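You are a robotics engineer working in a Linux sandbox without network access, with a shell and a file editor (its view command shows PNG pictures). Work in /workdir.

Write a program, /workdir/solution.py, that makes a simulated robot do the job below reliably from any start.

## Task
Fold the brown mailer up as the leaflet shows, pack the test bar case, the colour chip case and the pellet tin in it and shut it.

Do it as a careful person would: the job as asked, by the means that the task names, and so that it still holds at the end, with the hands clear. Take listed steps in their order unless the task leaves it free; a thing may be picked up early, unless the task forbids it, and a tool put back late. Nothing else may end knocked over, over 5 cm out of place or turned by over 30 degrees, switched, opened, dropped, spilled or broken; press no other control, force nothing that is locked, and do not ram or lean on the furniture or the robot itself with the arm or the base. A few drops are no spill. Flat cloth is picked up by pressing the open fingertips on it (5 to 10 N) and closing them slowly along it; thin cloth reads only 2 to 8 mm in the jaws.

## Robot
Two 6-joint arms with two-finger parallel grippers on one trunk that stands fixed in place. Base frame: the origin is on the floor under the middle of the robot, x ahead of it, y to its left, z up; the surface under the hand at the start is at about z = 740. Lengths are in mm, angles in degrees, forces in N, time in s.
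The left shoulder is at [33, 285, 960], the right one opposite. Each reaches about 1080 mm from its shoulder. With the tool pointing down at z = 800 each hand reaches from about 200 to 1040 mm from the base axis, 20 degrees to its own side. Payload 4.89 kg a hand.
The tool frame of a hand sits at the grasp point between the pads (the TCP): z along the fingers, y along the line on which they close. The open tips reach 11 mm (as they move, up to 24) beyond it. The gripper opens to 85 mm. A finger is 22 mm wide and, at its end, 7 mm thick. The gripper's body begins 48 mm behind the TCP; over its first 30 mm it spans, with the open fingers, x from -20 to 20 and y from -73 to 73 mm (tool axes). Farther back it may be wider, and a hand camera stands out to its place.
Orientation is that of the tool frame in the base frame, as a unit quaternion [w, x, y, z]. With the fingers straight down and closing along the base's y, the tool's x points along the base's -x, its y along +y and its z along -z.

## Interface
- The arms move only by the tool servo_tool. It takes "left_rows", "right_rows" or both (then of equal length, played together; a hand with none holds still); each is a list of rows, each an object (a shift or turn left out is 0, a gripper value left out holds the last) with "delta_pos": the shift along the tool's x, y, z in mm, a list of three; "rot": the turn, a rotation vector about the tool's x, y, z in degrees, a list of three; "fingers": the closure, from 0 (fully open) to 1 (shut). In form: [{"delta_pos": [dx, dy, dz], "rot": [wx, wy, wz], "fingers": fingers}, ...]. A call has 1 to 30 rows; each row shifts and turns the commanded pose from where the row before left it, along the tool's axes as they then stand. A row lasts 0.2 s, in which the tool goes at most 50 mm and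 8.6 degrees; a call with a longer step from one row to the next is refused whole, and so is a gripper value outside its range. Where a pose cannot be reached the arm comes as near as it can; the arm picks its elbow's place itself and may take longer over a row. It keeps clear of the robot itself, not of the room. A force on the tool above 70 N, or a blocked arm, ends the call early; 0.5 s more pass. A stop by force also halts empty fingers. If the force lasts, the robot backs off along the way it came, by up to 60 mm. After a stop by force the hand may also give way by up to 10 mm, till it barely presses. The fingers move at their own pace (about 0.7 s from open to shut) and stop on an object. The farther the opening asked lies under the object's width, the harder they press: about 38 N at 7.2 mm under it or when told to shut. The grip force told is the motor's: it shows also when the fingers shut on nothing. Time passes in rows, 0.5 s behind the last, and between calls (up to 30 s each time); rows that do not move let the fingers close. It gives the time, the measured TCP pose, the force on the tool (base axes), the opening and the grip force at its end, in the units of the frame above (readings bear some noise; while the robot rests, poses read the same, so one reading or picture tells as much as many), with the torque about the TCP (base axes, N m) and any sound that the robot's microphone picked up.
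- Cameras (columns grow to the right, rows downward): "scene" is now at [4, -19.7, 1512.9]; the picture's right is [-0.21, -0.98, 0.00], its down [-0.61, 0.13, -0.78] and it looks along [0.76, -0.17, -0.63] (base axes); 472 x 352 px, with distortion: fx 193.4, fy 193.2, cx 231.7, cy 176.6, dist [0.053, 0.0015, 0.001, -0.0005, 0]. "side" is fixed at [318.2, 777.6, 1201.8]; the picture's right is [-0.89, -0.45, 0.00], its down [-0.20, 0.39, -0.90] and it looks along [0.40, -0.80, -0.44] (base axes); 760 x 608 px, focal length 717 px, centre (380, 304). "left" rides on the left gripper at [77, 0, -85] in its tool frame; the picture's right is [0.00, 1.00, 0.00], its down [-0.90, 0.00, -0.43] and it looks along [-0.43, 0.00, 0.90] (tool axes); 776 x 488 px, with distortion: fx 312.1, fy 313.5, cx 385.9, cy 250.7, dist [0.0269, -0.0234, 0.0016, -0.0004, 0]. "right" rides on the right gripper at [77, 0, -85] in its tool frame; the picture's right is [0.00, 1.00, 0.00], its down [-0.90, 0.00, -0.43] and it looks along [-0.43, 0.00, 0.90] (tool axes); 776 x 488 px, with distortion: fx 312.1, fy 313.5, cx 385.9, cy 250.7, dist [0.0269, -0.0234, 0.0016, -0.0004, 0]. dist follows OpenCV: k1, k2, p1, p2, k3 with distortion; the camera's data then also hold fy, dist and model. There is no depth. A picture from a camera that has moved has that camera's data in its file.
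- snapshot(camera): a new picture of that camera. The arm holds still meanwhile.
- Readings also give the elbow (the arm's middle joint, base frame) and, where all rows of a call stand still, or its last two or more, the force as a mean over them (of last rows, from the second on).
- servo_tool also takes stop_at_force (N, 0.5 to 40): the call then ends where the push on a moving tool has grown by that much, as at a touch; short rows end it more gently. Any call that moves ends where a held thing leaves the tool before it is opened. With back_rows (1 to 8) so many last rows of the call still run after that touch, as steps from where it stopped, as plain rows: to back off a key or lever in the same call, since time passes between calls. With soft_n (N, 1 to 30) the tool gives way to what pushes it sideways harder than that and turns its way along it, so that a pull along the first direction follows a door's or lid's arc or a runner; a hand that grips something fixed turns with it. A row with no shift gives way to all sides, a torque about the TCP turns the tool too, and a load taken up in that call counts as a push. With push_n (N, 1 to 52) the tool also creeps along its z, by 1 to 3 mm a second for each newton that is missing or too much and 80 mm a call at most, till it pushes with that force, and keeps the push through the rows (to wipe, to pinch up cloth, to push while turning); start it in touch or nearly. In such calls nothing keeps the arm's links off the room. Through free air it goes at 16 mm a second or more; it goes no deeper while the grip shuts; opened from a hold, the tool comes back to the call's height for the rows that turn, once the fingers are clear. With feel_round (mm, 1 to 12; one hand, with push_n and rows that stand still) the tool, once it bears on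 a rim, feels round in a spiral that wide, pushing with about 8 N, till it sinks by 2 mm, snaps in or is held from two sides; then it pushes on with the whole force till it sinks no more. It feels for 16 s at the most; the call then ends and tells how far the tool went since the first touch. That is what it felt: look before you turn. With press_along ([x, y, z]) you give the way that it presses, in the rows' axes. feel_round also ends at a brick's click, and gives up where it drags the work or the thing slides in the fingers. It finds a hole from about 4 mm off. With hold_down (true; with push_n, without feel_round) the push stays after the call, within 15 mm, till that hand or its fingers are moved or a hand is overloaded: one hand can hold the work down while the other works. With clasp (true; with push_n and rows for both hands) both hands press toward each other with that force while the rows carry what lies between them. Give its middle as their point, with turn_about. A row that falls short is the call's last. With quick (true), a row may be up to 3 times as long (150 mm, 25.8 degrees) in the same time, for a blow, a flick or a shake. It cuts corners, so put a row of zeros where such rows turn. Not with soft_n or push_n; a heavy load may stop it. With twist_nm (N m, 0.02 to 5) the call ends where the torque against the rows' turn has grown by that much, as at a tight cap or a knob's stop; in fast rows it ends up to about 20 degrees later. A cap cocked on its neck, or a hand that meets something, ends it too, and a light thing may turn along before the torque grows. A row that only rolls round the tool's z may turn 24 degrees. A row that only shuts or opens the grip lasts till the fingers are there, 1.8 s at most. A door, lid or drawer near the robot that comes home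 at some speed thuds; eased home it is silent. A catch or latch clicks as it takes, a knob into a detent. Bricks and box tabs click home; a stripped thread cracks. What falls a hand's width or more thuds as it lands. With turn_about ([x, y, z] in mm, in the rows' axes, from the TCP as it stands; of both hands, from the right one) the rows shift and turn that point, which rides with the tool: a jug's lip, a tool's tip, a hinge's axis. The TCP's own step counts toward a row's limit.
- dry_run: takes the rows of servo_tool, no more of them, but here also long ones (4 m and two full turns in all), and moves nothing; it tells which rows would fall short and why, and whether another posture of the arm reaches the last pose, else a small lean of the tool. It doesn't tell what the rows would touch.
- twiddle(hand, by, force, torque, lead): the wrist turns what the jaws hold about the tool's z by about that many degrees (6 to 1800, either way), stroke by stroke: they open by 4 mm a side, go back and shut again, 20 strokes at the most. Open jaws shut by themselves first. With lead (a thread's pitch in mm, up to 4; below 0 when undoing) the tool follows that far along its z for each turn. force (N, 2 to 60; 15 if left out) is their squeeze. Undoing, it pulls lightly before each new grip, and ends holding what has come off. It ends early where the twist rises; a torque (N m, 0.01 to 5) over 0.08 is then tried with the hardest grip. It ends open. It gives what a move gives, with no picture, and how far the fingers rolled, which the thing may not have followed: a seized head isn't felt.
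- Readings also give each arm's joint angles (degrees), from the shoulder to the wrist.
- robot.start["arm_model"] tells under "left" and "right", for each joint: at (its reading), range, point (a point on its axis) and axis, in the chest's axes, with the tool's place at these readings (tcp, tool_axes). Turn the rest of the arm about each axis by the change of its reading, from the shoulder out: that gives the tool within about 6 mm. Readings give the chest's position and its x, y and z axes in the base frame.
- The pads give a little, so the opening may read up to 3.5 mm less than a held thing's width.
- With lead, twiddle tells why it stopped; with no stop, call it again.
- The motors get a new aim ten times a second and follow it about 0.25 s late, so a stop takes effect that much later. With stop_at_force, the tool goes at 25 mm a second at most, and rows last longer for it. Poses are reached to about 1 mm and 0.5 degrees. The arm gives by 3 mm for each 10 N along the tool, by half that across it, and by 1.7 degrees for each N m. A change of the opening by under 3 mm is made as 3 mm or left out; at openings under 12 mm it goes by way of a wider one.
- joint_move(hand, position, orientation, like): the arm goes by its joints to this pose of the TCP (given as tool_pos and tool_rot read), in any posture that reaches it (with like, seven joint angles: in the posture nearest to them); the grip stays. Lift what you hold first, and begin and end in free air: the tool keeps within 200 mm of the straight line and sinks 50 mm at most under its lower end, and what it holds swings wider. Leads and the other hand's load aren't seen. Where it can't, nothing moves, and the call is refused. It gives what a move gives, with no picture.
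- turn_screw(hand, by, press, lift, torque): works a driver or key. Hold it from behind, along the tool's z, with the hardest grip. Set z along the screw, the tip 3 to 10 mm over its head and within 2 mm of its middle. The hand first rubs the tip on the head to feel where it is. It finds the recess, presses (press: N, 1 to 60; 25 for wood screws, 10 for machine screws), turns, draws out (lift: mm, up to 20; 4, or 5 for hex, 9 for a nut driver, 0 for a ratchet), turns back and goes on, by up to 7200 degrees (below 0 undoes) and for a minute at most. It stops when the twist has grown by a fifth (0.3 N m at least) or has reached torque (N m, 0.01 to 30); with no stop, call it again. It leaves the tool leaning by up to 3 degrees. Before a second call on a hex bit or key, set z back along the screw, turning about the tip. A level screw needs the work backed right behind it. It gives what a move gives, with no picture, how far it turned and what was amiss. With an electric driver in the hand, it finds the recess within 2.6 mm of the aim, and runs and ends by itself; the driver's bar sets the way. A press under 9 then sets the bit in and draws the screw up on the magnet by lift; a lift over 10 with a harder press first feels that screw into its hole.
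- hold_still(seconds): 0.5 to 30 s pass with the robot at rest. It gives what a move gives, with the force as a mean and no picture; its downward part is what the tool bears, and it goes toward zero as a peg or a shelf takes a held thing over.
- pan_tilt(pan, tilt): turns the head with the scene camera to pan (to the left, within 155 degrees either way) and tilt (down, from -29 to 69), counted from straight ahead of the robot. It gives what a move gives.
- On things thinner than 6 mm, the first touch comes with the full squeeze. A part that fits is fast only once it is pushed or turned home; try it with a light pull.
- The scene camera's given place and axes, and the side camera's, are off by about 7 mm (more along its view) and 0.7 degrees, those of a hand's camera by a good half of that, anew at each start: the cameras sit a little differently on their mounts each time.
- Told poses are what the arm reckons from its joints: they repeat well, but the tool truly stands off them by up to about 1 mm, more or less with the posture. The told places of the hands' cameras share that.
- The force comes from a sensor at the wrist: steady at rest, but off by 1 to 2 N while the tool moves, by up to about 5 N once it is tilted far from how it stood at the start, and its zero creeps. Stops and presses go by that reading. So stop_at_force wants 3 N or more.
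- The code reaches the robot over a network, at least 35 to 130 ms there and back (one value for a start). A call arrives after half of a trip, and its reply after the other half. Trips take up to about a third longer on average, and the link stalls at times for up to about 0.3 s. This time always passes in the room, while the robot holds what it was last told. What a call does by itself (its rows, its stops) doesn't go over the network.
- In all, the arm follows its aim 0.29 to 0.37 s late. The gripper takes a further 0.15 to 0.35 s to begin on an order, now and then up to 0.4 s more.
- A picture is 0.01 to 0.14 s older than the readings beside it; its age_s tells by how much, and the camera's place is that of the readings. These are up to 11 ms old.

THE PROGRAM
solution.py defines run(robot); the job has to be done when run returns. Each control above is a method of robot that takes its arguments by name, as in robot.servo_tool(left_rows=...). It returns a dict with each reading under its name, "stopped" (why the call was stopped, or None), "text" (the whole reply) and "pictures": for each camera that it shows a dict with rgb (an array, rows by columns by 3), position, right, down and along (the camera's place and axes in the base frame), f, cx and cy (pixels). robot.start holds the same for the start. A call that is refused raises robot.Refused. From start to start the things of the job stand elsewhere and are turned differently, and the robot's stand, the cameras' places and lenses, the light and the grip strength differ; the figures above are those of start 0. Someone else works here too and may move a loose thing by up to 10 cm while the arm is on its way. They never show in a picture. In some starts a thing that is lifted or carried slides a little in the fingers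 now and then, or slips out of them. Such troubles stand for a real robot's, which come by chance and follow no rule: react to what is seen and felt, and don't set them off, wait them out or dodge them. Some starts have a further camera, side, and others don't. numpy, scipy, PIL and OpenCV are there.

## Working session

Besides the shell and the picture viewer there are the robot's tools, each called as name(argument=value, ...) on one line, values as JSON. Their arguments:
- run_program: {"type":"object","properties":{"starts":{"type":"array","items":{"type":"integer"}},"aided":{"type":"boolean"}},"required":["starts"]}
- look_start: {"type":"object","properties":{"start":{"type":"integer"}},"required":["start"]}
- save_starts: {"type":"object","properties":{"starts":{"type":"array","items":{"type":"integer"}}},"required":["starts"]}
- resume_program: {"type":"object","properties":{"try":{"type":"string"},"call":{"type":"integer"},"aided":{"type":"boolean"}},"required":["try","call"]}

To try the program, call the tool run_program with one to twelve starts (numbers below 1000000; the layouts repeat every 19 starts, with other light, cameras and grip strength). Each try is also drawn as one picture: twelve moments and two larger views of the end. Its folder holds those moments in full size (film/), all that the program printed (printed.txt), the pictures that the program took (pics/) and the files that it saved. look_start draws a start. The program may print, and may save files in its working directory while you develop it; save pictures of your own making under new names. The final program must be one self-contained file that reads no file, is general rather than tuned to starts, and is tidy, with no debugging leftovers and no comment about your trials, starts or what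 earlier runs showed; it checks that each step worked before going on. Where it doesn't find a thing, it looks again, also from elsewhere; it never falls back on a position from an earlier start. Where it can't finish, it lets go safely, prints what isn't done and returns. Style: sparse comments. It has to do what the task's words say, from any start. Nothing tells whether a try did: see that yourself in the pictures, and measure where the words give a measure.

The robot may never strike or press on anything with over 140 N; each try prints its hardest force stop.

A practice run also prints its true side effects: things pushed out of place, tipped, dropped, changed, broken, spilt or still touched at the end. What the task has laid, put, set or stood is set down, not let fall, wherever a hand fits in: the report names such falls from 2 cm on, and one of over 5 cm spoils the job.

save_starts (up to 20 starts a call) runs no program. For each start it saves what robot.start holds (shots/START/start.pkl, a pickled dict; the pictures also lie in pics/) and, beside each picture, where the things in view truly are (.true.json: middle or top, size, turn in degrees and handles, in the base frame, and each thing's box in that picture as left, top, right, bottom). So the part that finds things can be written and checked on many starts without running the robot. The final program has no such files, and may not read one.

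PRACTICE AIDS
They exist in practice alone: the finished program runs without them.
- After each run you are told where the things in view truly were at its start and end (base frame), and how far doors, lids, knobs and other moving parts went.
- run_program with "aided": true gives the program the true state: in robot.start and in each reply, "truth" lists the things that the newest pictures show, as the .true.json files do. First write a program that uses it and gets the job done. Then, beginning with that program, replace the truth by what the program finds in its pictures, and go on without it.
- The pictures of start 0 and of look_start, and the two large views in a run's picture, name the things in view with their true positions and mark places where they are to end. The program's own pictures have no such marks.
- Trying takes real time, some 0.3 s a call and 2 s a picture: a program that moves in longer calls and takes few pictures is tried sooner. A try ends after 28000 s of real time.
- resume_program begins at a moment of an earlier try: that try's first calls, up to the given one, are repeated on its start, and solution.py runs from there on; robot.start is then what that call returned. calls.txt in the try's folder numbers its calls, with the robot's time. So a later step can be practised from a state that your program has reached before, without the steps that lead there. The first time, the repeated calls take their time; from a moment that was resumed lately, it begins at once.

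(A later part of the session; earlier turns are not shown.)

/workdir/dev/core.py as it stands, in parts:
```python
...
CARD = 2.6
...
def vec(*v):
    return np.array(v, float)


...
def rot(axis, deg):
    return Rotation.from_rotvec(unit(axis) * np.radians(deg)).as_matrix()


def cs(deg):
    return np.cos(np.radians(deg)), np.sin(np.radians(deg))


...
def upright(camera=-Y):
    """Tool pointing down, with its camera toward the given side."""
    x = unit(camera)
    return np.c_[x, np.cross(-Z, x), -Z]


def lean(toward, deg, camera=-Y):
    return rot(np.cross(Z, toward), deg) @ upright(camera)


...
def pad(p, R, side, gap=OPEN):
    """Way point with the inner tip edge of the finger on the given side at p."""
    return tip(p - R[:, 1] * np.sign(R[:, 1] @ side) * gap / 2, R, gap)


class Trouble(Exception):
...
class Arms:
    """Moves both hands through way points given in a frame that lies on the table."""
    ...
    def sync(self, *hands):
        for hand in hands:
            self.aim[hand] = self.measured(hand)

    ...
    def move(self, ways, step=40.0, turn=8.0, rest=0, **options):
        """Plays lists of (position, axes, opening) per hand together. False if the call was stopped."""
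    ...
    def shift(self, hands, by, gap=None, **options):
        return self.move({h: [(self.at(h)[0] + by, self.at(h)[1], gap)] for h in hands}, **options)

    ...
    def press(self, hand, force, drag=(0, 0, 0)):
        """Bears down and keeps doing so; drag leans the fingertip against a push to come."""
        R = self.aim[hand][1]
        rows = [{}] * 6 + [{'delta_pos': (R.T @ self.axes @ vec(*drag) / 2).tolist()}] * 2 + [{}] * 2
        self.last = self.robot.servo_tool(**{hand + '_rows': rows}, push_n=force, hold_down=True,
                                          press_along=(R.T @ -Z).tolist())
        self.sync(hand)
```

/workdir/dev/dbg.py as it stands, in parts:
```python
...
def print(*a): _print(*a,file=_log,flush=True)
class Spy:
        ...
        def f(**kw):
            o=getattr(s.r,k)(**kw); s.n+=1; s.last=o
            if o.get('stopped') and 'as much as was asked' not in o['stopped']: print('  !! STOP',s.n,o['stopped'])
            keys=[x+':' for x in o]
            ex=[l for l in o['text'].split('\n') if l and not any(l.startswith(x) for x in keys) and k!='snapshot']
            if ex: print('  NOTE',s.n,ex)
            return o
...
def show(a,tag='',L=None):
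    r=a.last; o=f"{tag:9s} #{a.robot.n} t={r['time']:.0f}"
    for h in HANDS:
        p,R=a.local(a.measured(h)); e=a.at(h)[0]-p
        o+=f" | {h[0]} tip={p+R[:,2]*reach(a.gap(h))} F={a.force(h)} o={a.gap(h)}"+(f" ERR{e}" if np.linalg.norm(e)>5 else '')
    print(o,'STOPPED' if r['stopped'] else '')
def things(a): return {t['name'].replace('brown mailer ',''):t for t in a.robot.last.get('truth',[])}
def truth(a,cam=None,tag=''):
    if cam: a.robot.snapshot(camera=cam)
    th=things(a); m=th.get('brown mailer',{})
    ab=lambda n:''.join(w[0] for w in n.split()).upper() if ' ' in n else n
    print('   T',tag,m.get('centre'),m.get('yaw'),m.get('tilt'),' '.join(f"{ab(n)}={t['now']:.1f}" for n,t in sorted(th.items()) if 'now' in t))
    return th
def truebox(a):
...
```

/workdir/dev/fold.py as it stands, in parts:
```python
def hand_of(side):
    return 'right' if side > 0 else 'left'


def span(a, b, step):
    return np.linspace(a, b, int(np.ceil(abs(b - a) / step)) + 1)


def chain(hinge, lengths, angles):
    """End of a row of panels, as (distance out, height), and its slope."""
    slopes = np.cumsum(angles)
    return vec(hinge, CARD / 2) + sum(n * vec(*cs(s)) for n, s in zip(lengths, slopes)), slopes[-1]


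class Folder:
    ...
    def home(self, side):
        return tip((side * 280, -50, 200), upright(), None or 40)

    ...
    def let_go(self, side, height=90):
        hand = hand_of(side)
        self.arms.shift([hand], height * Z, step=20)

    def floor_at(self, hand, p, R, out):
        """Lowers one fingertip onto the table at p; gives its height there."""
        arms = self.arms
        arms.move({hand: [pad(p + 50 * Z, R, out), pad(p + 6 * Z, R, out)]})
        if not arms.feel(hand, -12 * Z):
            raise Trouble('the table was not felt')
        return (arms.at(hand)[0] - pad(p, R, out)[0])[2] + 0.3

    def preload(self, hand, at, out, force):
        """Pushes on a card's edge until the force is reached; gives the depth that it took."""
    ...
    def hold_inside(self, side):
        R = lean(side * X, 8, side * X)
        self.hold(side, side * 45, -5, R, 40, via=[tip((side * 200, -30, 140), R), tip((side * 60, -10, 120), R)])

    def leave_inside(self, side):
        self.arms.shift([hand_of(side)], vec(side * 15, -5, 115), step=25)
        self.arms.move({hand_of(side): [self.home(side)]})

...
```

```bash
cd /workdir && ./LL
```

```text
/workdir/runs/020_start3
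   frame [554. -22. 740.] -89.0
edge      #9 t=20 | l tip=[-40.1  -4.9   8. ] F=[-5.9 -6.7 49. ] | r tip=[ 40.7 250.2   6. ] F=[4.5 0.6 0.9] o=85.3 
   T  [555.0, -22.0, 741.0] -89.0 0 BW=28.6 lid=12.7 TF=2.0
   T  [555.0, -22.0, 741.0] -89.0 0 BW=6.9 lid=-1.8
under     #12 t=32 | l tip=[-40.   -4.2   8. ] F=[-5.3 -4.  48.8] | r tip=[ 39.6 246.2  45.8] F=[-2.7 -1.8  2.9] o=85.3 
top       #13 t=38 | l tip=[-39.9  -4.1   8. ] F=[-5.8 -3.8 48.6] | r tip=[ 40.9  -1.1 215.4] F=[-3.5 -0.7  3.9] o=85.3 
   T  [555.0, -22.0, 741.0] -89.0 0 BW=106.7 lid=8.5
   T  [555.0, -22.0, 741.0] -89.0 0 BW=49.3
   T  [555.0, -22.0, 741.0] -89.0 0 BW=49.3
   frame [555. -22. 740.] -89.0
edge      #27 t=68 | l tip=[15.3 36.1  8. ] F=[-1.6  0.3 47.5] | r tip=[ 25.2 -74.6   5.1] F=[ -0.6 -15.8   2.7] o=85.7 ERR[-0.3  6.5  1.1] 
   T  [557.0, -22.0, 741.0] -88.0 0 BW=49.0 FW=30.7
   T  [557.0, -22.0, 741.0] -88.0 0 BW=49.0 FW=12.2
top       #32 t=92 | l tip=[15.1 37.4  7.9] F=[-1.5  1.  49.6] | r tip=[50.  19.5 53.5] F=[ 0.6 -9.   6.3] o=86.3 
   T  [557.0, -22.0, 741.0] -88.0 0 BW=49.0 FW=143.9 LFE=-20.8 RFE=-20.8
   T  [555.0, -22.0, 741.0] -88.0 0 BW=48.7 FW=84.9 RFE=-8.5
   T  [555.0, -22.0, 741.0] -88.0 0 BW=48.7 FW=84.9 RFE=-8.5
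   frame [555. -22. 740.] -88.0
top       #42 t=126 | l tip=[-205.3   -4.5    2.7] F=[-2.9 -9.5 44.3] | r tip=[ 39.8 -90.8 162.8] F=[-3.4 -0.5  4.2] o=85.3 
   T  [556.0, -22.0, 742.0] -88.0 0 FW=84.9 LBE=-1.9 LFE=-8.5 lid=10.2 RFE=-8.5 TF=1.1
   T  [556.0, -21.0, 741.0] -88.0 0 LBE=-1.3 LFE=-8.4 RFE=-8.4
   T  [556.0, -21.0, 741.0] -88.0 0 LBE=-1.3 LFE=-8.4 RFE=-8.4
   frame [556. -21. 740.] -88.0
CALL 47
ear       #53 t=160 | l tip=[-43.9  -4.2   3.3] F=[-4.1 -7.3 40.4] | r tip=[ 72.1 -26.3  15.7] F=[-2.1 -0.1  3.8] 
   T  [557.0, -22.0, 741.0] -88.0 0 BW=77.0 FW=83.3 LBE=-1.3 LFE=-8.4 RBE=-1.3 RFE=144.7
   T  [557.0, -22.0, 741.0] -89.0 0 BW=77.0 FW=81.9 LBE=-1.3 LFE=-8.4 lid=1.2
ear       #57 t=176 | l tip=[-43.8  -3.8   3. ] F=[-3.5 -5.7 40.1] | r tip=[71.  28.9 16.2] F=[-1.9 -1.6  3.5] 
   T  [557.0, -22.0, 741.0] -89.0 0 BW=74.6 FW=81.9 LBE=-1.3 LFE=-8.4 RBE=144.5 RFE=85.0
   T  [557.0, -22.0, 741.0] -89.0 0 BW=74.2 FW=81.9 LBE=-1.3 LFE=-8.4 lid=1.2
   T  [558.0, -22.0, 741.0] -89.0 0 LBE=-1.3 LFE=-8.4 RFE=85.0
   frame [558. -22. 740.] -89.0
CALL 62
  !! STOP 66 stopped in row 10 (left hand): the force on the tool passed its limit at 70 N (the readings are from after the stop); the commanded pose is now the measured one
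ear       #68 t=210 | l tip=[-71.4 -27.4  13.7] F=[-1.1  1.8 -1.1] | r tip=[45.6 -2.   4.9] F=[0.8 0.  4.5] 
   T  [583.0, -29.0, 741.0] -106.0 0 BW=72.1 FW=84.8 LFE=1.6 RBE=84.7 RFE=84.9
   T  [583.0, -29.0, 741.0] -106.0 0 BW=72.1 FW=84.8 LFE=1.6 RBE=84.7 RFE=84.9
ear       #72 t=226 | l tip=[-71.   28.1  13.5] F=[-0.9  1.7 -1.8] | r tip=[45.6 -2.3  4.9] F=[ 1.  -1.2  4.5] 
   T  [581.0, -33.0, 741.0] -104.0 0 BW=71.5 FW=83.7 LBE=-1.2 LFE=-1.3 RBE=84.6 RFE=84.8
   T  [581.0, -33.0, 741.0] -104.0 0 BW=71.5 FW=83.7 LFE=-1.3 RBE=84.6 RFE=84.8
   T  [581.0, -33.0, 741.0] -104.0 0 LFE=-1.3 RBE=84.6 RFE=84.8 TF=1.0
   frame [581. -33. 740.] -104.0
CALL 77
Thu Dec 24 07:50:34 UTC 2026
```

```bash
cd /workdir && sed -n 58,80p runs/020_start3/calls.txt; ls runs/020_start3 runs/020_start3/pics runs/020_start3/film
```

```text
58 179.2 s servo_tool
59 181.3 s servo_tool
60 183.1 s servo_tool
61 186.2 s servo_tool
62 186.4 s snapshot
63 190.9 s servo_tool
64 193.2 s servo_tool
65 196.0 s servo_tool
66 198.8 s servo_tool
67 203.4 s servo_tool
68 210.0 s hold_still
69 213.0 s servo_tool
70 214.9 s servo_tool
71 219.5 s servo_tool
72 226.1 s hold_still
73 229.1 s servo_tool
74 231.2 s servo_tool
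75 233.9 s servo_tool
76 237.0 s servo_tool
77 237.1 s snapshot
runs/020_start3:
calls.txt
film
film.png
log.txt
pics
printed.txt
solution.py

runs/020_start3/film:
00_0s.png
01_17s.png
02_38s.png
03_44s.png
04_62s.png
05_83s.png
06_100s.png
07_126s.png
08_149s.png
09_169s.png
10_203s.png
11_237s.png

runs/020_start3/pics:
000_left.json
000_left.png
000_right.json
000_right.png
000_scene.json
000_scene.png
000_side.json
000_side.png
023_scene.json
023_scene.png
051_scene.json
051_scene.png
066_side.json
066_side.png
086_side.json
086_side.png
105_side.json
105_side.png
```

View /workdir/runs/020_start3/film.png

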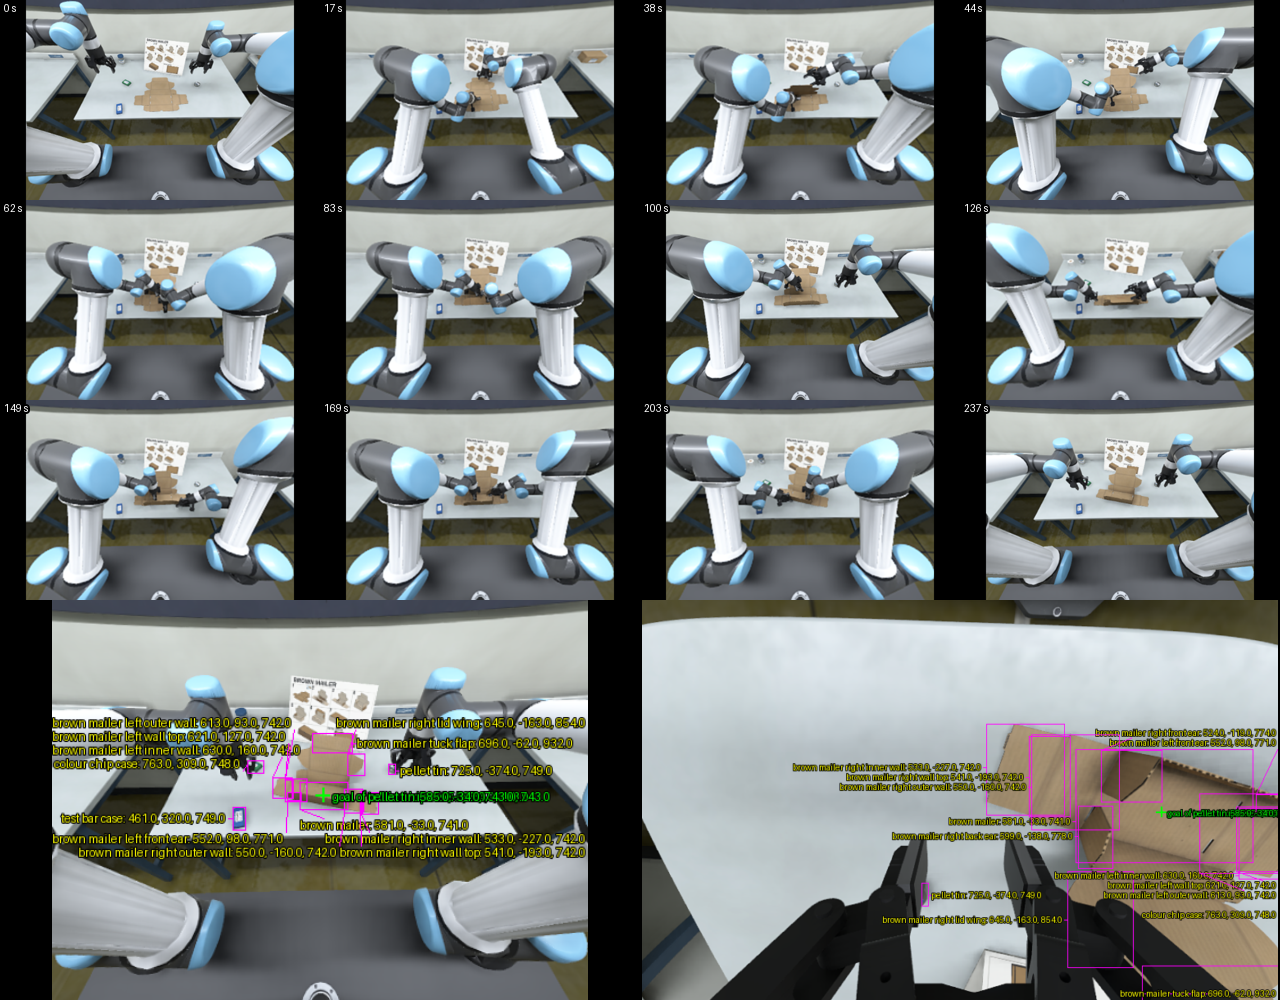

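```bash
cd /workdir && python3 - <<'E'
s=open('dev/fold.py').read()
s=s.replace("""        hand = hand_of(side)
        self.arms.shift([hand], height * Z, step=20)
""","""        hand = hand_of(side)
        self.arms.shift([hand], height * Z, step=20, rest=2)
        show(self.arms, 'let go')
        self.arms.sync(hand)
""")
s=s.replace("""        self.arms.shift([hand_of(side)], vec(side * 15, -5, 115), step=25)
""","""        self.let_go(side, 125)
""")
s+='''
    def side_up(self, side):
        arms, hand, out = self.arms, hand_of(side), side * X
        R = lean(out, 6)
        z0 = self.floor_at(hand, vec(side * 238, 0, 0), R, out)

        def edge(angle, back=0, behind=0):
            bend = 8 * min(1, angle / 15)
            (r, z), slope = chain(98.3, (63, 6.9, 61.8 - back), (angle, bend, bend))
            c, s = cs(slope)
            return vec(side * (r + behind * s), 0, z - behind * c)

        def at(depth, angle=0):
            return pad(edge(angle, depth) + (z0 - CARD / 2) * Z, R, out)
        d = self.preload(hand, at, out, 4.5)
        show(arms, 'edge')
        arms.move({hand: [at(d + a / 30, a) for a in span(2, 32, 2)]}, step=10, rest=4)
        truth(arms)
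        arms.move({hand: [at(d, a) for a in span(29, 14, 3)] + [at(-3, 12), at(-14, 12)]}, step=10)
        truth(arms)
        R = lean(out, 45)
        arms.move({hand: [pad(vec(side * u, 0, z), R, out) for u, z in ((250, 35), (240, 10), (215, 10))]}, step=15)
        arms.move({hand: [pad(edge(a, 14, 2), R, out) for a in span(6, 88, 7)]}, step=20, rest=8)
        show(arms, 'up'); truth(arms)
        arms.move({hand: [pad(edge(a, 14, 2), R, out) for a in span(80, 25, 8)] + [pad(edge(22, -30), R, out)]})
        truth(arms)

    def roll_over(self, side):
        arms, hand, out = self.arms, hand_of(side), side * X

        def at(p, tilt, gap):
            return pad(vec(side * p[0], 0, p[1]), lean(out, tilt), -out, gap)

        def rising(angle, tilt, extra=0):
            p, slope = chain(98.3, (63, 6.9, 44 + extra), (angle, 8, 8))
            c, s = cs(slope)
            return at(p + 9 * vec(s, -c), tilt, 60)

        def rolling(slope):
            top = np.clip(slope - 8, 0, 92)
            p, _ = chain(98.3, (63, 6.9, 44), (90, top, slope - top))
            c, s = cs(slope)
            p = p + (1.3 + 7 * np.clip((65 - slope) / 50, 0, 1)) * vec(c, s)
            tilt = min(25, (180 - slope) * 0.45)
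            return at(p, tilt, min(60, (101 - p[0]) / cs(tilt)[0]))
        arms.move({hand: [rising(22, 40, 70), rising(22, 40, 35), rising(22, 40)]})
        arms.move({hand: [rising(a, 40 - 15 * (a - 22) / 66) for a in span(30, 88, 7)]}, step=15, rest=2)
        show(arms, 'up'); truth(arms)
        for lo, hi in ((20, 60), (65, 90), (95, 120), (125, 150), (153, 165), (168, 180)):
            arms.move({hand: [rolling(s) for s in span(lo, hi, 5)]}, step=5, rest=2)
            show(arms, f'roll{hi}'); truth(arms)
            if hi in (90, 150): truth(arms, 'side')
        p, R, _ = rolling(180)
        arms.move({hand: [(p, R, 4)]}, rest=4)
        show(arms, 'squeeze'); truth(arms, 'side')
        arms.move({hand: [(p, R, 40)]}, rest=3)
        arms.shift([hand], 110 * Z)
        truth(arms, 'side')
'''
open('dev/fold.py','w').write(s)
E
cat > dev/e10.py <<'E'

def relook(a,cam='side'):
    a.robot.snapshot(camera=cam); truth(a); truebox(a)
def run(robot):
    a=Arms(Spy(robot)); truebox(a); f=Folder(a)
    f.hold_inside(-1); f.side_up(1); print('CALL',a.robot.n); f.roll_over(1); a.move({'right':[f.home(1)]}); f.leave_inside(-1); relook(a,'right')
E
./B dbg fold e10
```

```text
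(no output)
```

resume_program(try="020_start3", call=62, aided=true)

```text
start 3: the program ran to its end; ended at 260 s after 33 calls; force stops 0; side effects: none; picture: runs/021_start3/film.png
truly, at the start (base frame, mm): brown mailer middle [554.0, -22.0, 741.0], turned -89.0 degrees; test bar case middle [461.0, 320.0, 749.0], turned 12.0 degrees; brown mailer inside top [558.0, -22.0, 743.0], turned -89.0 degrees; colour chip case middle [763.0, 309.0, 748.0], turned -124.0 degrees; pellet tin middle [725.0, -374.0, 749.0], turned 35.0 degrees; brown mailer right inner wall middle [557.0, -221.0, 741.0], turned to 0.0 degrees (shut 90.0, open 0.0); brown mailer right wall top middle [557.0, -187.0, 741.0], turned to 0.0 degrees (shut 90.0, open 0.0); brown mailer right back ear middle [643.0, -140.0, 741.0], turned to 0.0 degrees (shut 90.0, open 0.0); brown mailer right outer wall middle [556.0, -152.0, 741.0], turned to -0.0 degrees (shut 90.0, open 0.0); brown mailer right lid wing middle [731.0, -129.0, 741.0], turned to 0.0 degrees (shut 90.0, open 0.0); brown mailer right front ear middle [470.0, -143.0, 741.0], turned to -0.0 degrees (shut 90.0, open 0.0); brown mailer left inner wall middle [551.0, 177.0, 741.0], turned to 0.0 degrees (shut 90.0, open 0.0); brown mailer back wall middle [642.0, -20.0, 741.0], turned to -0.0 degrees (shut 90.0, open 0.0); brown mailer left wall top middle [552.0, 143.0, 741.0], turned to 0.0 degrees (shut 90.0, open 0.0); brown mailer lid middle [729.0, -19.0, 741.0], turned to -0.0 degrees (shut 90.0, open 0.0); brown mailer front wall middle [467.0, -23.0, 741.0], turned to 0.0 degrees (shut 90.0, open 0.0)
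truly, at the end (base frame, mm): brown mailer middle [559.0, -22.0, 741.0], turned -89.0 degrees; test bar case middle [461.0, 320.0, 749.0], turned 12.0 degrees; brown mailer inside top [563.0, -22.0, 743.0], turned -89.0 degrees; colour chip case middle [763.0, 309.0, 748.0], turned -124.0 degrees; pellet tin middle [725.0, -374.0, 749.0], turned 35.0 degrees; brown mailer right inner wall middle [563.0, -221.0, 742.0], turned to -0.9 degrees (shut 90.0, open 0.0); brown mailer right lid wing middle [646.0, -131.0, 856.0], turned to -0.0 degrees (shut 90.0, open 0.0); brown mailer left inner wall middle [555.0, 177.0, 742.0], turned to 0.4 degrees (shut 90.0, open 0.0); brown mailer left lid wing middle [642.0, 89.0, 856.0], turned to -0.0 degrees (shut 90.0, open 0.0); brown mailer left front ear middle [492.0, 96.0, 771.0], turned to -8.3 degrees (shut 90.0, open 0.0); brown mailer right wall top middle [562.0, -187.0, 742.0], turned to -0.8 degrees (shut 90.0, open 0.0); brown mailer left wall top middle [556.0, 142.0, 742.0], turned to -0.5 degrees (shut 90.0, open 0.0); brown mailer right front ear middle [524.0, -120.0, 775.0], turned to 85.0 degrees (shut 90.0, open 0.0); brown mailer right outer wall middle [561.0, -152.0, 742.0], turned to 0.9 degrees (shut 90.0, open 0.0); brown mailer left outer wall middle [557.0, 108.0, 742.0], turned to 0.5 degrees (shut 90.0, open 0.0); brown mailer right back ear middle [601.0, -119.0, 777.0], turned to 84.9 degrees (shut 90.0, open 0.0)
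truly, parts that move: brown mailer right inner wall turns from 90 (shut) to 0 (open) degrees: 0 at the start, -1 to 0 on the way, -0.9 at the end; brown mailer right wall top turns from 90 (shut) to 0 (open) degrees: 0 at the start, -0.9 to 0 on the way, -0.8 at the end; brown mailer right back ear turns from 90 (shut) to 0 (open) degrees: 0 at the start, -1.3 to 144.5 on the way, 84.9 at the end; brown mailer right outer wall turns from 90 (shut) to 0 (open) degrees: -0 at the start, -0 to 0.9 on the way, 0.9 at the end; brown mailer right lid wing turns from 90 (shut) to 0 (open) degrees: 0 at the start, 0 to 0 on the way, -0 at the end; brown mailer right front ear turns from 90 (shut) to 0 (open) degrees: -0 at the start, -20.8 to 144.8 on the way, 85 at the end; brown mailer left inner wall turns from 90 (shut) to 0 (open) degrees: 0 at the start, 0 to 0.8 on the way, 0.4 at the end; brown mailer back wall turns from 90 (shut) to 0 (open) degrees: -0 at the start, -0 to 106.7 on the way, 75.6 at the end
```

```bash
cd /workdir && ./LL
```

```text
/workdir/runs/021_start3
   frame [558. -22. 740.] -89.0
edge      #9 t=207 | l tip=[-45.3  -3.1   3.4] F=[-4.4 -7.3 39.6] | r tip=[187.1   0.    5.7] F=[ 6.1 -1.8  2.3] o=85.3 
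   T  [558.0, -22.0, 741.0] -89.0 0 BW=74.1 FW=81.9 LBE=-1.3 LFE=-8.4 RBE=84.8 RFE=85.0 RIW=-1.0
   T  [558.0, -22.0, 741.0] -89.0 0 BW=74.1 FW=81.9 LBE=-1.3 LFE=-8.4 RBE=84.8 RFE=85.0 RIW=-1.0
up        #13 t=222 | l tip=[-44.9  -2.7   3.2] F=[-1.6 -5.7 39. ] | r tip=[ 59.9  -0.1 148.1] F=[-2.6 -0.7  3. ] o=85.3 
   T  [559.0, -22.0, 741.0] -89.0 0 BW=74.1 FW=81.9 LBE=-1.3 LFE=-8.4 lid=1.1 RBE=84.8 RFE=85.0 TF=1.0
   T  [559.0, -22.0, 741.0] -89.0 0 BW=74.1 FW=81.9 LBE=-1.3 LFE=-8.4 lid=1.1 RIW=-1.0
CALL 14
up        #16 t=229 | l tip=[-45.3  -2.3   3.4] F=[-1.5 -3.4 38.4] | r tip=[124.8   0.2 103.1] F=[-0.9 -0.7  1.6] o=60.1 
   T  [559.0, -22.0, 741.0] -89.0 0 BW=74.1 FW=81.9 LBE=-1.2 LFE=-8.4 RBE=84.8 RFE=85.0
roll60    #17 t=234 | l tip=[-45.3  -2.2   3.4] F=[-1.6 -3.1 38.3] | r tip=[78.3  0.5 81.5] F=[-1.2 -0.6  2.3] o=50.0 
   T  [559.0, -22.0, 741.0] -89.0 0 BW=74.1 FW=81.8 LBE=-1.2 LFE=-8.4 lid=1.1 RBE=84.8 RFE=85.0
roll90    #18 t=237 | l tip=[-45.3  -2.2   3.4] F=[-1.5 -3.  38.3] | r tip=[74.2  0.5 54. ] F=[-0.8 -0.7  2. ] o=58.0 
   T  [559.0, -22.0, 741.0] -89.0 0 BW=74.1 FW=81.8 LBE=-1.2 LFE=-8.4 RBE=84.8 RFE=85.7
   T  [559.0, -22.0, 741.0] -89.0 0 BW=74.1 FW=81.8 LBE=-1.2 LFE=-8.4 RBE=84.8 RFE=85.7
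roll120   #20 t=240 | l tip=[-45.2  -2.1   3.4] F=[-1.5 -2.8 38.2] | r tip=[76.3  0.1 31.5] F=[-0.7 -0.6  1.9] o=54.0 
   T  [559.0, -22.0, 741.0] -89.0 0 BW=77.5 FW=81.8 LBE=-1.2 LFE=-8.4 RBE=85.3 RFE=85.2
roll150   #21 t=242 | l tip=[-45.2  -2.1   3.4] F=[-1.4 -2.7 38.2] | r tip=[84.6 -0.3 22.6] F=[-0.4 -0.2  1.1] o=33.6 
   T  [559.0, -22.0, 741.0] -89.0 0 BW=76.2 FW=81.7 LBE=-1.2 LFE=-8.4 RBE=85.6 RFE=85.6
   T  [559.0, -22.0, 741.0] -89.0 0 BW=76.2 FW=81.7 LBE=-1.2 LFE=-8.4 RBE=85.5 RFE=85.6
roll165   #23 t=244 | l tip=[-45.2  -2.    3.4] F=[-1.4 -2.6 38.2] | r tip=[89.8  0.6 20.3] F=[-0.  -0.2  0.7] o=22.5 
   T  [559.0, -22.0, 741.0] -89.0 0 BW=76.0 FW=81.7 LBE=-1.2 LFE=-8.4 RBE=85.9 RFE=85.9
roll180   #24 t=246 | l tip=[-45.2  -2.    3.4] F=[-1.4 -2.5 38.1] | r tip=[95.2  0.  19.7] F=[ 0.5 -0.1  0.2] o=10.5 
   T  [559.0, -22.0, 741.0] -89.0 0 BW=75.8 FW=81.6 LBE=-1.2 LFE=-8.4 RBE=86.8 RFE=86.8
squeeze   #25 t=248 | l tip=[-45.2  -2.    3.4] F=[-1.4 -2.4 38.1] | r tip=[95.3  0.5 20.2] F=[0.5 0.2 0.3] o=3.1 
   T  [559.0, -22.0, 741.0] -89.0 0 BW=75.6 FW=81.6 LBE=-1.2 LFE=-8.4 RBE=90.8 RFE=90.7
   T  [559.0, -23.0, 741.0] -89.0 0 BW=75.6 FW=81.6 LBE=-1.2 LFE=-8.3 RBE=84.9 RFE=85.0
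let go    #31 t=256 | l tip=[-46.6  -3.5 110.5] F=[-0.3  1.  -0.7] ERR[ 1.3 -0.3 17.9] | r tip=[279.8 -49.4 199.2] F=[ 0.1 -0.3  0.2] o=39.9 
   T  [559.0, -22.0, 741.0] -89.0 0 LFE=-8.3 RBE=84.9 RFE=85.0
   frame [559. -22. 740.] -89.0
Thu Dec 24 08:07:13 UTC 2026
```

```bash
cd /workdir
python3 - <<'E'
s=open('dev/fold.py').read()
s=s.replace("pad(p, R, out)[0])[2] + 0.3","pad(p, R, out)[0])[2] - 0.4")
s=s.replace("""        R = lean(out, 6)
        z0 = self.floor_at(hand, vec(side * 238""","""        R = lean(out, 4)
        z0 = self.floor_at(hand, vec(side * 238""")
s=s.replace("""        d = self.preload(hand, at, out, 4.5)
        show(arms, 'edge')
        arms.move({hand: [at(d + a / 30, a) for a in span(2, 32, 2)]}, step=10, rest=4)
        truth(arms)
""","""        d = self.preload(hand, at, out, 6)
        show(arms, 'edge'); print(z0, d)
        for lo, hi in ((0.5, 2), (3, 6), (8, 16), (18, 32)):
            arms.move({hand: [at(d + a / 30, a) for a in span(lo, hi, 2)]}, step=10, rest=2)
            show(arms, 'lift'); truth(arms)
        if things(arms)['right outer wall']['now'] < 10: raise Trouble('slip')
""")
open('dev/fold.py','w').write(s)
E
./B dbg fold e10
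```

```text
(no output)
```

resume_program(try="020_start3", call=62, aided=true)

```text
start 3: the program crashed; ended at 214 s after 12 calls; force stops 0; side effects: parcel is still touched; picture: runs/022_start3/film.png
truly, at the start (base frame, mm): brown mailer middle [554.0, -22.0, 741.0], turned -89.0 degrees; test bar case middle [461.0, 320.0, 749.0], turned 12.0 degrees; brown mailer inside top [558.0, -22.0, 743.0], turned -89.0 degrees; colour chip case middle [763.0, 309.0, 748.0], turned -124.0 degrees; pellet tin middle [725.0, -374.0, 749.0], turned 35.0 degrees; brown mailer right inner wall middle [557.0, -221.0, 741.0], turned to 0.0 degrees (shut 90.0, open 0.0); brown mailer right wall top middle [557.0, -187.0, 741.0], turned to 0.0 degrees (shut 90.0, open 0.0); brown mailer right back ear middle [643.0, -140.0, 741.0], turned to 0.0 degrees (shut 90.0, open 0.0); brown mailer right outer wall middle [556.0, -152.0, 741.0], turned to -0.0 degrees (shut 90.0, open 0.0); brown mailer right lid wing middle [731.0, -129.0, 741.0], turned to 0.0 degrees (shut 90.0, open 0.0); brown mailer right front ear middle [470.0, -143.0, 741.0], turned to -0.0 degrees (shut 90.0, open 0.0); brown mailer left inner wall middle [551.0, 177.0, 741.0], turned to 0.0 degrees (shut 90.0, open 0.0); brown mailer back wall middle [642.0, -20.0, 741.0], turned to -0.0 degrees (shut 90.0, open 0.0); brown mailer left wall top middle [552.0, 143.0, 741.0], turned to 0.0 degrees (shut 90.0, open 0.0); brown mailer lid middle [729.0, -19.0, 741.0], turned to -0.0 degrees (shut 90.0, open 0.0); brown mailer front wall middle [467.0, -23.0, 741.0], turned to 0.0 degrees (shut 90.0, open 0.0)
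truly, at the end (base frame, mm): brown mailer middle [558.0, -22.0, 741.0], turned -89.0 degrees; test bar case middle [461.0, 320.0, 749.0], turned 12.0 degrees; brown mailer inside top [562.0, -22.0, 743.0], turned -89.0 degrees; colour chip case middle [763.0, 309.0, 748.0], turned -124.0 degrees; pellet tin middle [725.0, -374.0, 749.0], turned 35.0 degrees; brown mailer front wall middle [497.0, -24.0, 772.0], turned to 81.9 degrees (shut 90.0, open 0.0); brown mailer left outer wall middle [556.0, 108.0, 742.0], turned to 0.5 degrees (shut 90.0, open 0.0); brown mailer back wall middle [623.0, -21.0, 772.0], turned to 74.1 degrees (shut 90.0, open 0.0); brown mailer right back ear middle [601.0, -119.0, 777.0], turned to 84.9 degrees (shut 90.0, open 0.0); brown mailer right front ear middle [524.0, -120.0, 775.0], turned to 85.0 degrees (shut 90.0, open 0.0); brown mailer left front ear middle [491.0, 96.0, 771.0], turned to -8.4 degrees (shut 90.0, open 0.0); brown mailer right wall top middle [562.0, -187.0, 742.0], turned to -0.4 degrees (shut 90.0, open 0.0); brown mailer right outer wall middle [561.0, -152.0, 742.0], turned to 0.3 degrees (shut 90.0, open 0.0); brown mailer right lid wing middle [648.0, -131.0, 856.0], turned to -0.0 degrees (shut 90.0, open 0.0); brown mailer left back ear middle [621.0, 99.0, 770.0], turned to -1.3 degrees (shut 90.0, open 0.0); brown mailer right inner wall middle [562.0, -221.0, 742.0], turned to -0.2 degrees (shut 90.0, open 0.0)
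truly, parts that move: brown mailer right inner wall turns from 90 (shut) to 0 (open) degrees: 0 at the start, -0.2 to 11 on the way, -0.2 at the end; brown mailer right wall top turns from 90 (shut) to 0 (open) degrees: 0 at the start, -0.4 to 11.7 on the way, -0.4 at the end; brown mailer right back ear turns from 90 (shut) to 0 (open) degrees: 0 at the start, 0 to 84.9 on the way, 84.9 at the end; brown mailer right outer wall turns from 90 (shut) to 0 (open) degrees: -0 at the start, -0 to 12 on the way, 0.3 at the end; brown mailer right lid wing turns from 90 (shut) to 0 (open) degrees: 0 at the start, 0 to 0 on the way, -0 at the end; brown mailer right front ear turns from 90 (shut) to 0 (open) degrees: -0 at the start, -0 to 85 on the way, 85 at the end; brown mailer left inner wall turns from 90 (shut) to 0 (open) degrees: 0 at the start, 0 to 0.4 on the way, 0.4 at the end; brown mailer back wall turns from 90 (shut) to 0 (open) degrees: -0 at the start, -0 to 74.2 on the way, 74.1 at the end
Traceback (most recent call last):
  File "solution.py", line 401, in run
    f.hold_inside(-1); f.side_up(1); print('CALL',a.robot.n); f.roll_over(1); a.move({'right':[f.home(1)]}); f.leave_inside(-1); relook(a,'right')
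                       ~~~~~~~~~^^^
  File "solution.py", line 355, in side_up
    if things(arms)['right outer wall']['now'] < 10: raise Trouble('slip')
                                                     ^^^^^^^^^^^^^^^^^^^^^
<run_path>.Trouble: slip
```

```bash
cd /workdir && ./LL | sed -E 's/ (LBE|LFE)=[-0-9.]+//g; s/\| l tip[^|]*//'
```

```text
/workdir/runs/022_start3
   frame [558. -22. 740.] -89.0
edge      #8 t=205 | r tip=[187.3   0.2   3.5] F=[6.5 0.9 1.9] o=85.3 
0.4812739340114195 1.9617666344254752
lift      #9 t=207 | r tip=[186.8   0.1  10.6] F=[6.  0.6 1.3] o=85.7 
   T  [558.0, -22.0, 741.0] -89.0 0 BW=74.2 FW=81.9 RBE=84.9 RFE=85.0 RIW=2.5 RWT=2.6
lift      #10 t=208 | r tip=[184.4   0.2  24.9] F=[ 4.9 -0.5  1.4] o=85.3 
   T  [558.0, -22.0, 741.0] -89.0 0 BW=74.2 FW=81.9 RBE=84.9 RFE=85.0 RIW=6.3 ROW=2.9 RWT=6.5
lift      #11 t=211 | r tip=[173.5   0.5  55. ] F=[ 2.  -1.4  0.3] o=85.3 
   T  [558.0, -22.0, 741.0] -89.0 0 BW=74.2 FW=81.9 RBE=84.9 RFE=85.0 RIW=11.0 ROW=12.0 RWT=11.7
lift      #12 t=214 | r tip=[154.    0.6  84.7] F=[ 0.1 -0.6  0.1] o=85.3 
   T  [558.0, -22.0, 741.0] -89.0 0 BW=74.1 FW=81.9 RBE=84.9 RFE=85.0
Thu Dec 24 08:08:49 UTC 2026
```

```bash
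cd /workdir && python3 - <<'E'
s=open('dev/fold.py').read()
i=s.index("        for lo, hi in ((0.5, 2), (3, 6)"); j=s.index("        arms.move({hand: [pad(edge(a, 14, 2), R, out) for a in span(6, 88, 7)]}")
s=s[:i]+'''        def turned(depth, rise, tilt, roll):
            p = vec(side * (230 - depth), 0, z0 + rise)
            return pad(p, rot(np.cross(Z, out), tilt) @ rot(out, roll) @ upright(), out)
        for w in ([(d, 3, 4, 0), (d + .3, 7, 4, 8), (d + .6, 10, 4, 16), (d + 1, 12, 4, 24)],
                  [(d + 2, 16, 12, 24), (d + 3.5, 20, 20, 24), (d + 5, 24, 28, 24)],
                  [(d + 8, 26, 36, 24), (d + 12, 28, 44, 24), (d + 18, 28, 48, 24)],
                  [(d + 21, 30, 48, 12), (d + 24, 34, 45, 0)]):
            arms.move({hand: [turned(*x) for x in w]}, step=4, turn=5, rest=2)
            show(arms, 'lift'); truth(arms)
        if things(arms)['right outer wall']['now'] < 3: raise Trouble('slip')
        R = lean(out, 45)
'''+s[j:].replace("span(6, 88, 7)","span(14, 88, 7)")
open('dev/fold.py','w').write(s)
E
./B dbg fold e10
```

```text
(no output)
```

resume_program(try="020_start3", call=62, aided=true)

```text
start 3: the program ran to its end; ended at 261 s after 34 calls; force stops 0; side effects: none; picture: runs/023_start3/film.png
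truly, at the start (base frame, mm): brown mailer middle [554.0, -22.0, 741.0], turned -89.0 degrees; test bar case middle [461.0, 320.0, 749.0], turned 12.0 degrees; brown mailer inside top [558.0, -22.0, 743.0], turned -89.0 degrees; colour chip case middle [763.0, 309.0, 748.0], turned -124.0 degrees; pellet tin middle [725.0, -374.0, 749.0], turned 35.0 degrees; brown mailer right inner wall middle [557.0, -221.0, 741.0], turned to 0.0 degrees (shut 90.0, open 0.0); brown mailer right wall top middle [557.0, -187.0, 741.0], turned to 0.0 degrees (shut 90.0, open 0.0); brown mailer right back ear middle [643.0, -140.0, 741.0], turned to 0.0 degrees (shut 90.0, open 0.0); brown mailer right outer wall middle [556.0, -152.0, 741.0], turned to -0.0 degrees (shut 90.0, open 0.0); brown mailer right lid wing middle [731.0, -129.0, 741.0], turned to 0.0 degrees (shut 90.0, open 0.0); brown mailer right front ear middle [470.0, -143.0, 741.0], turned to -0.0 degrees (shut 90.0, open 0.0); brown mailer left inner wall middle [551.0, 177.0, 741.0], turned to 0.0 degrees (shut 90.0, open 0.0); brown mailer back wall middle [642.0, -20.0, 741.0], turned to -0.0 degrees (shut 90.0, open 0.0); brown mailer left wall top middle [552.0, 143.0, 741.0], turned to 0.0 degrees (shut 90.0, open 0.0); brown mailer lid middle [729.0, -19.0, 741.0], turned to -0.0 degrees (shut 90.0, open 0.0); brown mailer front wall middle [467.0, -23.0, 741.0], turned to 0.0 degrees (shut 90.0, open 0.0)
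truly, at the end (base frame, mm): brown mailer middle [560.0, -22.0, 741.0], turned -89.0 degrees; test bar case middle [461.0, 320.0, 749.0], turned 12.0 degrees; brown mailer inside top [564.0, -22.0, 743.0], turned -89.0 degrees; colour chip case middle [763.0, 309.0, 748.0], turned -124.0 degrees; pellet tin middle [725.0, -374.0, 749.0], turned 35.0 degrees; brown mailer right wall top middle [562.0, -161.0, 794.0], turned to 29.2 degrees (shut 90.0, open 0.0); brown mailer right inner wall middle [561.0, -134.0, 812.0], turned to 70.7 degrees (shut 90.0, open 0.0); brown mailer right lid wing middle [642.0, -131.0, 857.0], turned to -0.0 degrees (shut 90.0, open 0.0); brown mailer left inner wall middle [557.0, 177.0, 742.0], turned to 0.4 degrees (shut 90.0, open 0.0); brown mailer left lid wing middle [639.0, 89.0, 857.0], turned to -0.0 degrees (shut 90.0, open 0.0); brown mailer left front ear middle [493.0, 97.0, 771.0], turned to -8.3 degrees (shut 90.0, open 0.0); brown mailer left wall top middle [557.0, 143.0, 742.0], turned to -0.5 degrees (shut 90.0, open 0.0); brown mailer right outer wall middle [561.0, -140.0, 766.0], turned to 50.9 degrees (shut 90.0, open 0.0); brown mailer right front ear middle [525.0, -120.0, 775.0], turned to 85.0 degrees (shut 90.0, open 0.0); brown mailer left outer wall middle [558.0, 108.0, 742.0], turned to 0.3 degrees (shut 90.0, open 0.0); brown mailer right back ear middle [600.0, -119.0, 776.0], turned to 84.9 degrees (shut 90.0, open 0.0)
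truly, parts that move: brown mailer right inner wall turns from 90 (shut) to 0 (open) degrees: 0 at the start, 0 to 123.3 on the way, 70.7 at the end; brown mailer right wall top turns from 90 (shut) to 0 (open) degrees: 0 at the start, 0 to 57.7 on the way, 29.2 at the end; brown mailer right back ear turns from 90 (shut) to 0 (open) degrees: 0 at the start, 0 to 96.8 on the way, 84.9 at the end; brown mailer right outer wall turns from 90 (shut) to 0 (open) degrees: -0 at the start, -0.1 to 91.6 on the way, 50.9 at the end; brown mailer right lid wing turns from 90 (shut) to 0 (open) degrees: 0 at the start, 0 to 0 on the way, -0 at the end; brown mailer right front ear turns from 90 (shut) to 0 (open) degrees: -0 at the start, -0 to 99.6 on the way, 85 at the end; brown mailer left inner wall turns from 90 (shut) to 0 (open) degrees: 0 at the start, 0 to 0.4 on the way, 0.4 at the end; brown mailer back wall turns from 90 (shut) to 0 (open) degrees: -0 at the start, -0 to 78.5 on the way, 77.6 at the end
```

```bash
cd /workdir && ./LL | sed -E 's/ (LBE|LFE)=[-0-9.]+//g; s/\| l tip[^|]*//'
```

```text
/workdir/runs/023_start3
   frame [558. -22. 740.] -89.0
edge      #9 t=206 | r tip=[187.   -0.3   3.8] F=[6.  0.7 2.1] o=85.3 
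0.38127393401139675 3.2917119914987367
lift      #10 t=209 | r tip=[186.4  -0.3  16.2] F=[8.8 0.4 1.2] o=85.7 
   T  [558.0, -22.0, 741.0] -89.0 0 BW=74.2 FW=81.9 RBE=84.9 RFE=85.0 RIW=3.8 RWT=3.7
lift      #11 t=212 | r tip=[188.6  -0.5  45.9] F=[10.1 -0.7  4.6] o=85.7 
   T  [558.0, -22.0, 741.0] -89.0 0 BW=74.1 FW=81.9 RBE=84.9 RFE=85.0 RIW=10.3 RWT=9.4
lift      #12 t=214 | r tip=[191.   -0.7  64.3] F=[26.3 -1.7 15. ] o=85.7 ERR[-10.2   0.7  -4.5] 
   T  [559.0, -19.0, 741.0] -89.0 0 BW=74.0 FW=81.9 RBE=84.8 RFE=85.0 RIW=18.3 RWT=10.0
lift      #13 t=216 | r tip=[172.7  -0.6  64.5] F=[-1.8 -1.4  2.3] o=85.3 
   T  [559.0, -19.0, 741.0] -89.0 0 BW=74.0 FW=81.9 RBE=84.8 RFE=85.0 RIW=16.9 ROW=10.1 RWT=6.1
up        #14 t=221 | r tip=[ 61.1  -0.6 149.1] F=[-1.8 -0.9  3.5] o=85.3 
   T  [559.0, -19.0, 741.0] -89.0 0 BW=74.0 FW=81.7 lid=1.0 RIW=19.7 ROW=80.3 RWT=8.3
   T  [559.0, -19.0, 741.0] -89.0 0 BW=74.0 FW=81.7 lid=1.0 RIW=10.7 ROW=40.0 RWT=1.4
CALL 15
up        #17 t=229 | r tip=[125.   -0.1 104.4] F=[-0.5 -0.7  2.1] o=60.1 
   T  [559.0, -19.0, 741.0] -89.0 0 BW=73.9 FW=81.6 RBE=87.5 RFE=88.3 RIW=15.1 ROW=84.2 RWT=5.0
roll60    #18 t=234 | r tip=[78.8  0.1 83.7] F=[-0.5 -0.3  4.7] o=50.0 
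   T  [560.0, -20.0, 741.0] -89.0 0 BW=73.9 FW=81.5 RBE=94.8 RFE=99.6 RIW=30.0 ROW=91.6 RWT=27.1
roll90    #19 t=237 | r tip=[74.5 -0.4 55.6] F=[-1.7  0.7  3.8] o=58.8 
   T  [560.0, -20.0, 741.0] -89.0 0 BW=74.0 FW=81.4 RBE=96.8 RFE=90.2 RIW=33.7 ROW=90.2 RWT=57.6
   T  [560.0, -20.0, 741.0] -89.0 0 BW=74.0 FW=81.4 RBE=96.8 RFE=90.2 RIW=33.7 ROW=90.2 RWT=57.7
roll120   #21 t=239 | r tip=[76.7  0.2 33.5] F=[-1.3 -1.4  5.3] o=53.5 
   T  [560.0, -20.0, 741.0] -89.0 0 BW=74.0 FW=81.5 RBE=95.8 RFE=90.9 RIW=69.3 ROW=90.5 RWT=53.2
  !! STOP 22 stopped in row 8 (right hand): the held thing left the tool; the commanded pose is now the measured one
roll150   #22 t=242 | r tip=[81.9  0.2 29.3] F=[-5.5 -1.1 13.6] o=34.9 STOPPED
   T  [560.0, -20.0, 741.0] -89.0 0 BW=74.3 FW=81.5 RBE=89.1 RFE=89.3 RIW=101.9 ROW=88.9 RWT=41.8
   T  [560.0, -20.0, 741.0] -89.0 0 BW=74.3 FW=81.5 RBE=89.1 RFE=89.3 RIW=102.0 ROW=88.9 RWT=41.7
roll165   #24 t=244 | r tip=[86.   0.7 25.6] F=[-14.3  -0.3  12.8] o=27.3 ERR[ 3.5 -0.6 -4.7] 
   T  [560.0, -21.0, 741.0] -89.0 0 BW=74.9 FW=81.5 RBE=89.3 RFE=89.4 RIW=113.0 ROW=89.6 RWT=42.1
roll180   #25 t=247 | r tip=[91.8  0.6 23.1] F=[-12.6   0.9   8.6] o=18.1 
   T  [560.0, -22.0, 741.0] -89.0 0 BW=76.0 FW=81.5 RBE=89.5 RFE=89.5 RIW=117.7 ROW=89.9 RWT=50.3
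squeeze   #26 t=249 | r tip=[95.   0.5 21.4] F=[-7.8  1.   6.9] o=10.7 
   T  [560.0, -22.0, 741.0] -89.0 0 BW=77.4 FW=81.5 RBE=90.0 RFE=89.9 RIW=123.3 ROW=90.5 RWT=53.8
   T  [560.0, -22.0, 741.0] -89.0 0 BW=77.8 FW=81.5 RBE=84.9 RFE=85.0 RIW=70.7 RWT=29.2
let go    #32 t=258 | r tip=[279.4 -48.9 200.4] F=[ 0.3 -0.3 -0.2] o=39.9 
   T  [560.0, -22.0, 741.0] -89.0 0 RBE=84.9 RFE=85.0 RIW=70.7 ROW=50.9 RWT=29.2
   frame [560. -22. 740.] -89.0
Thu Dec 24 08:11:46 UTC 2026
```

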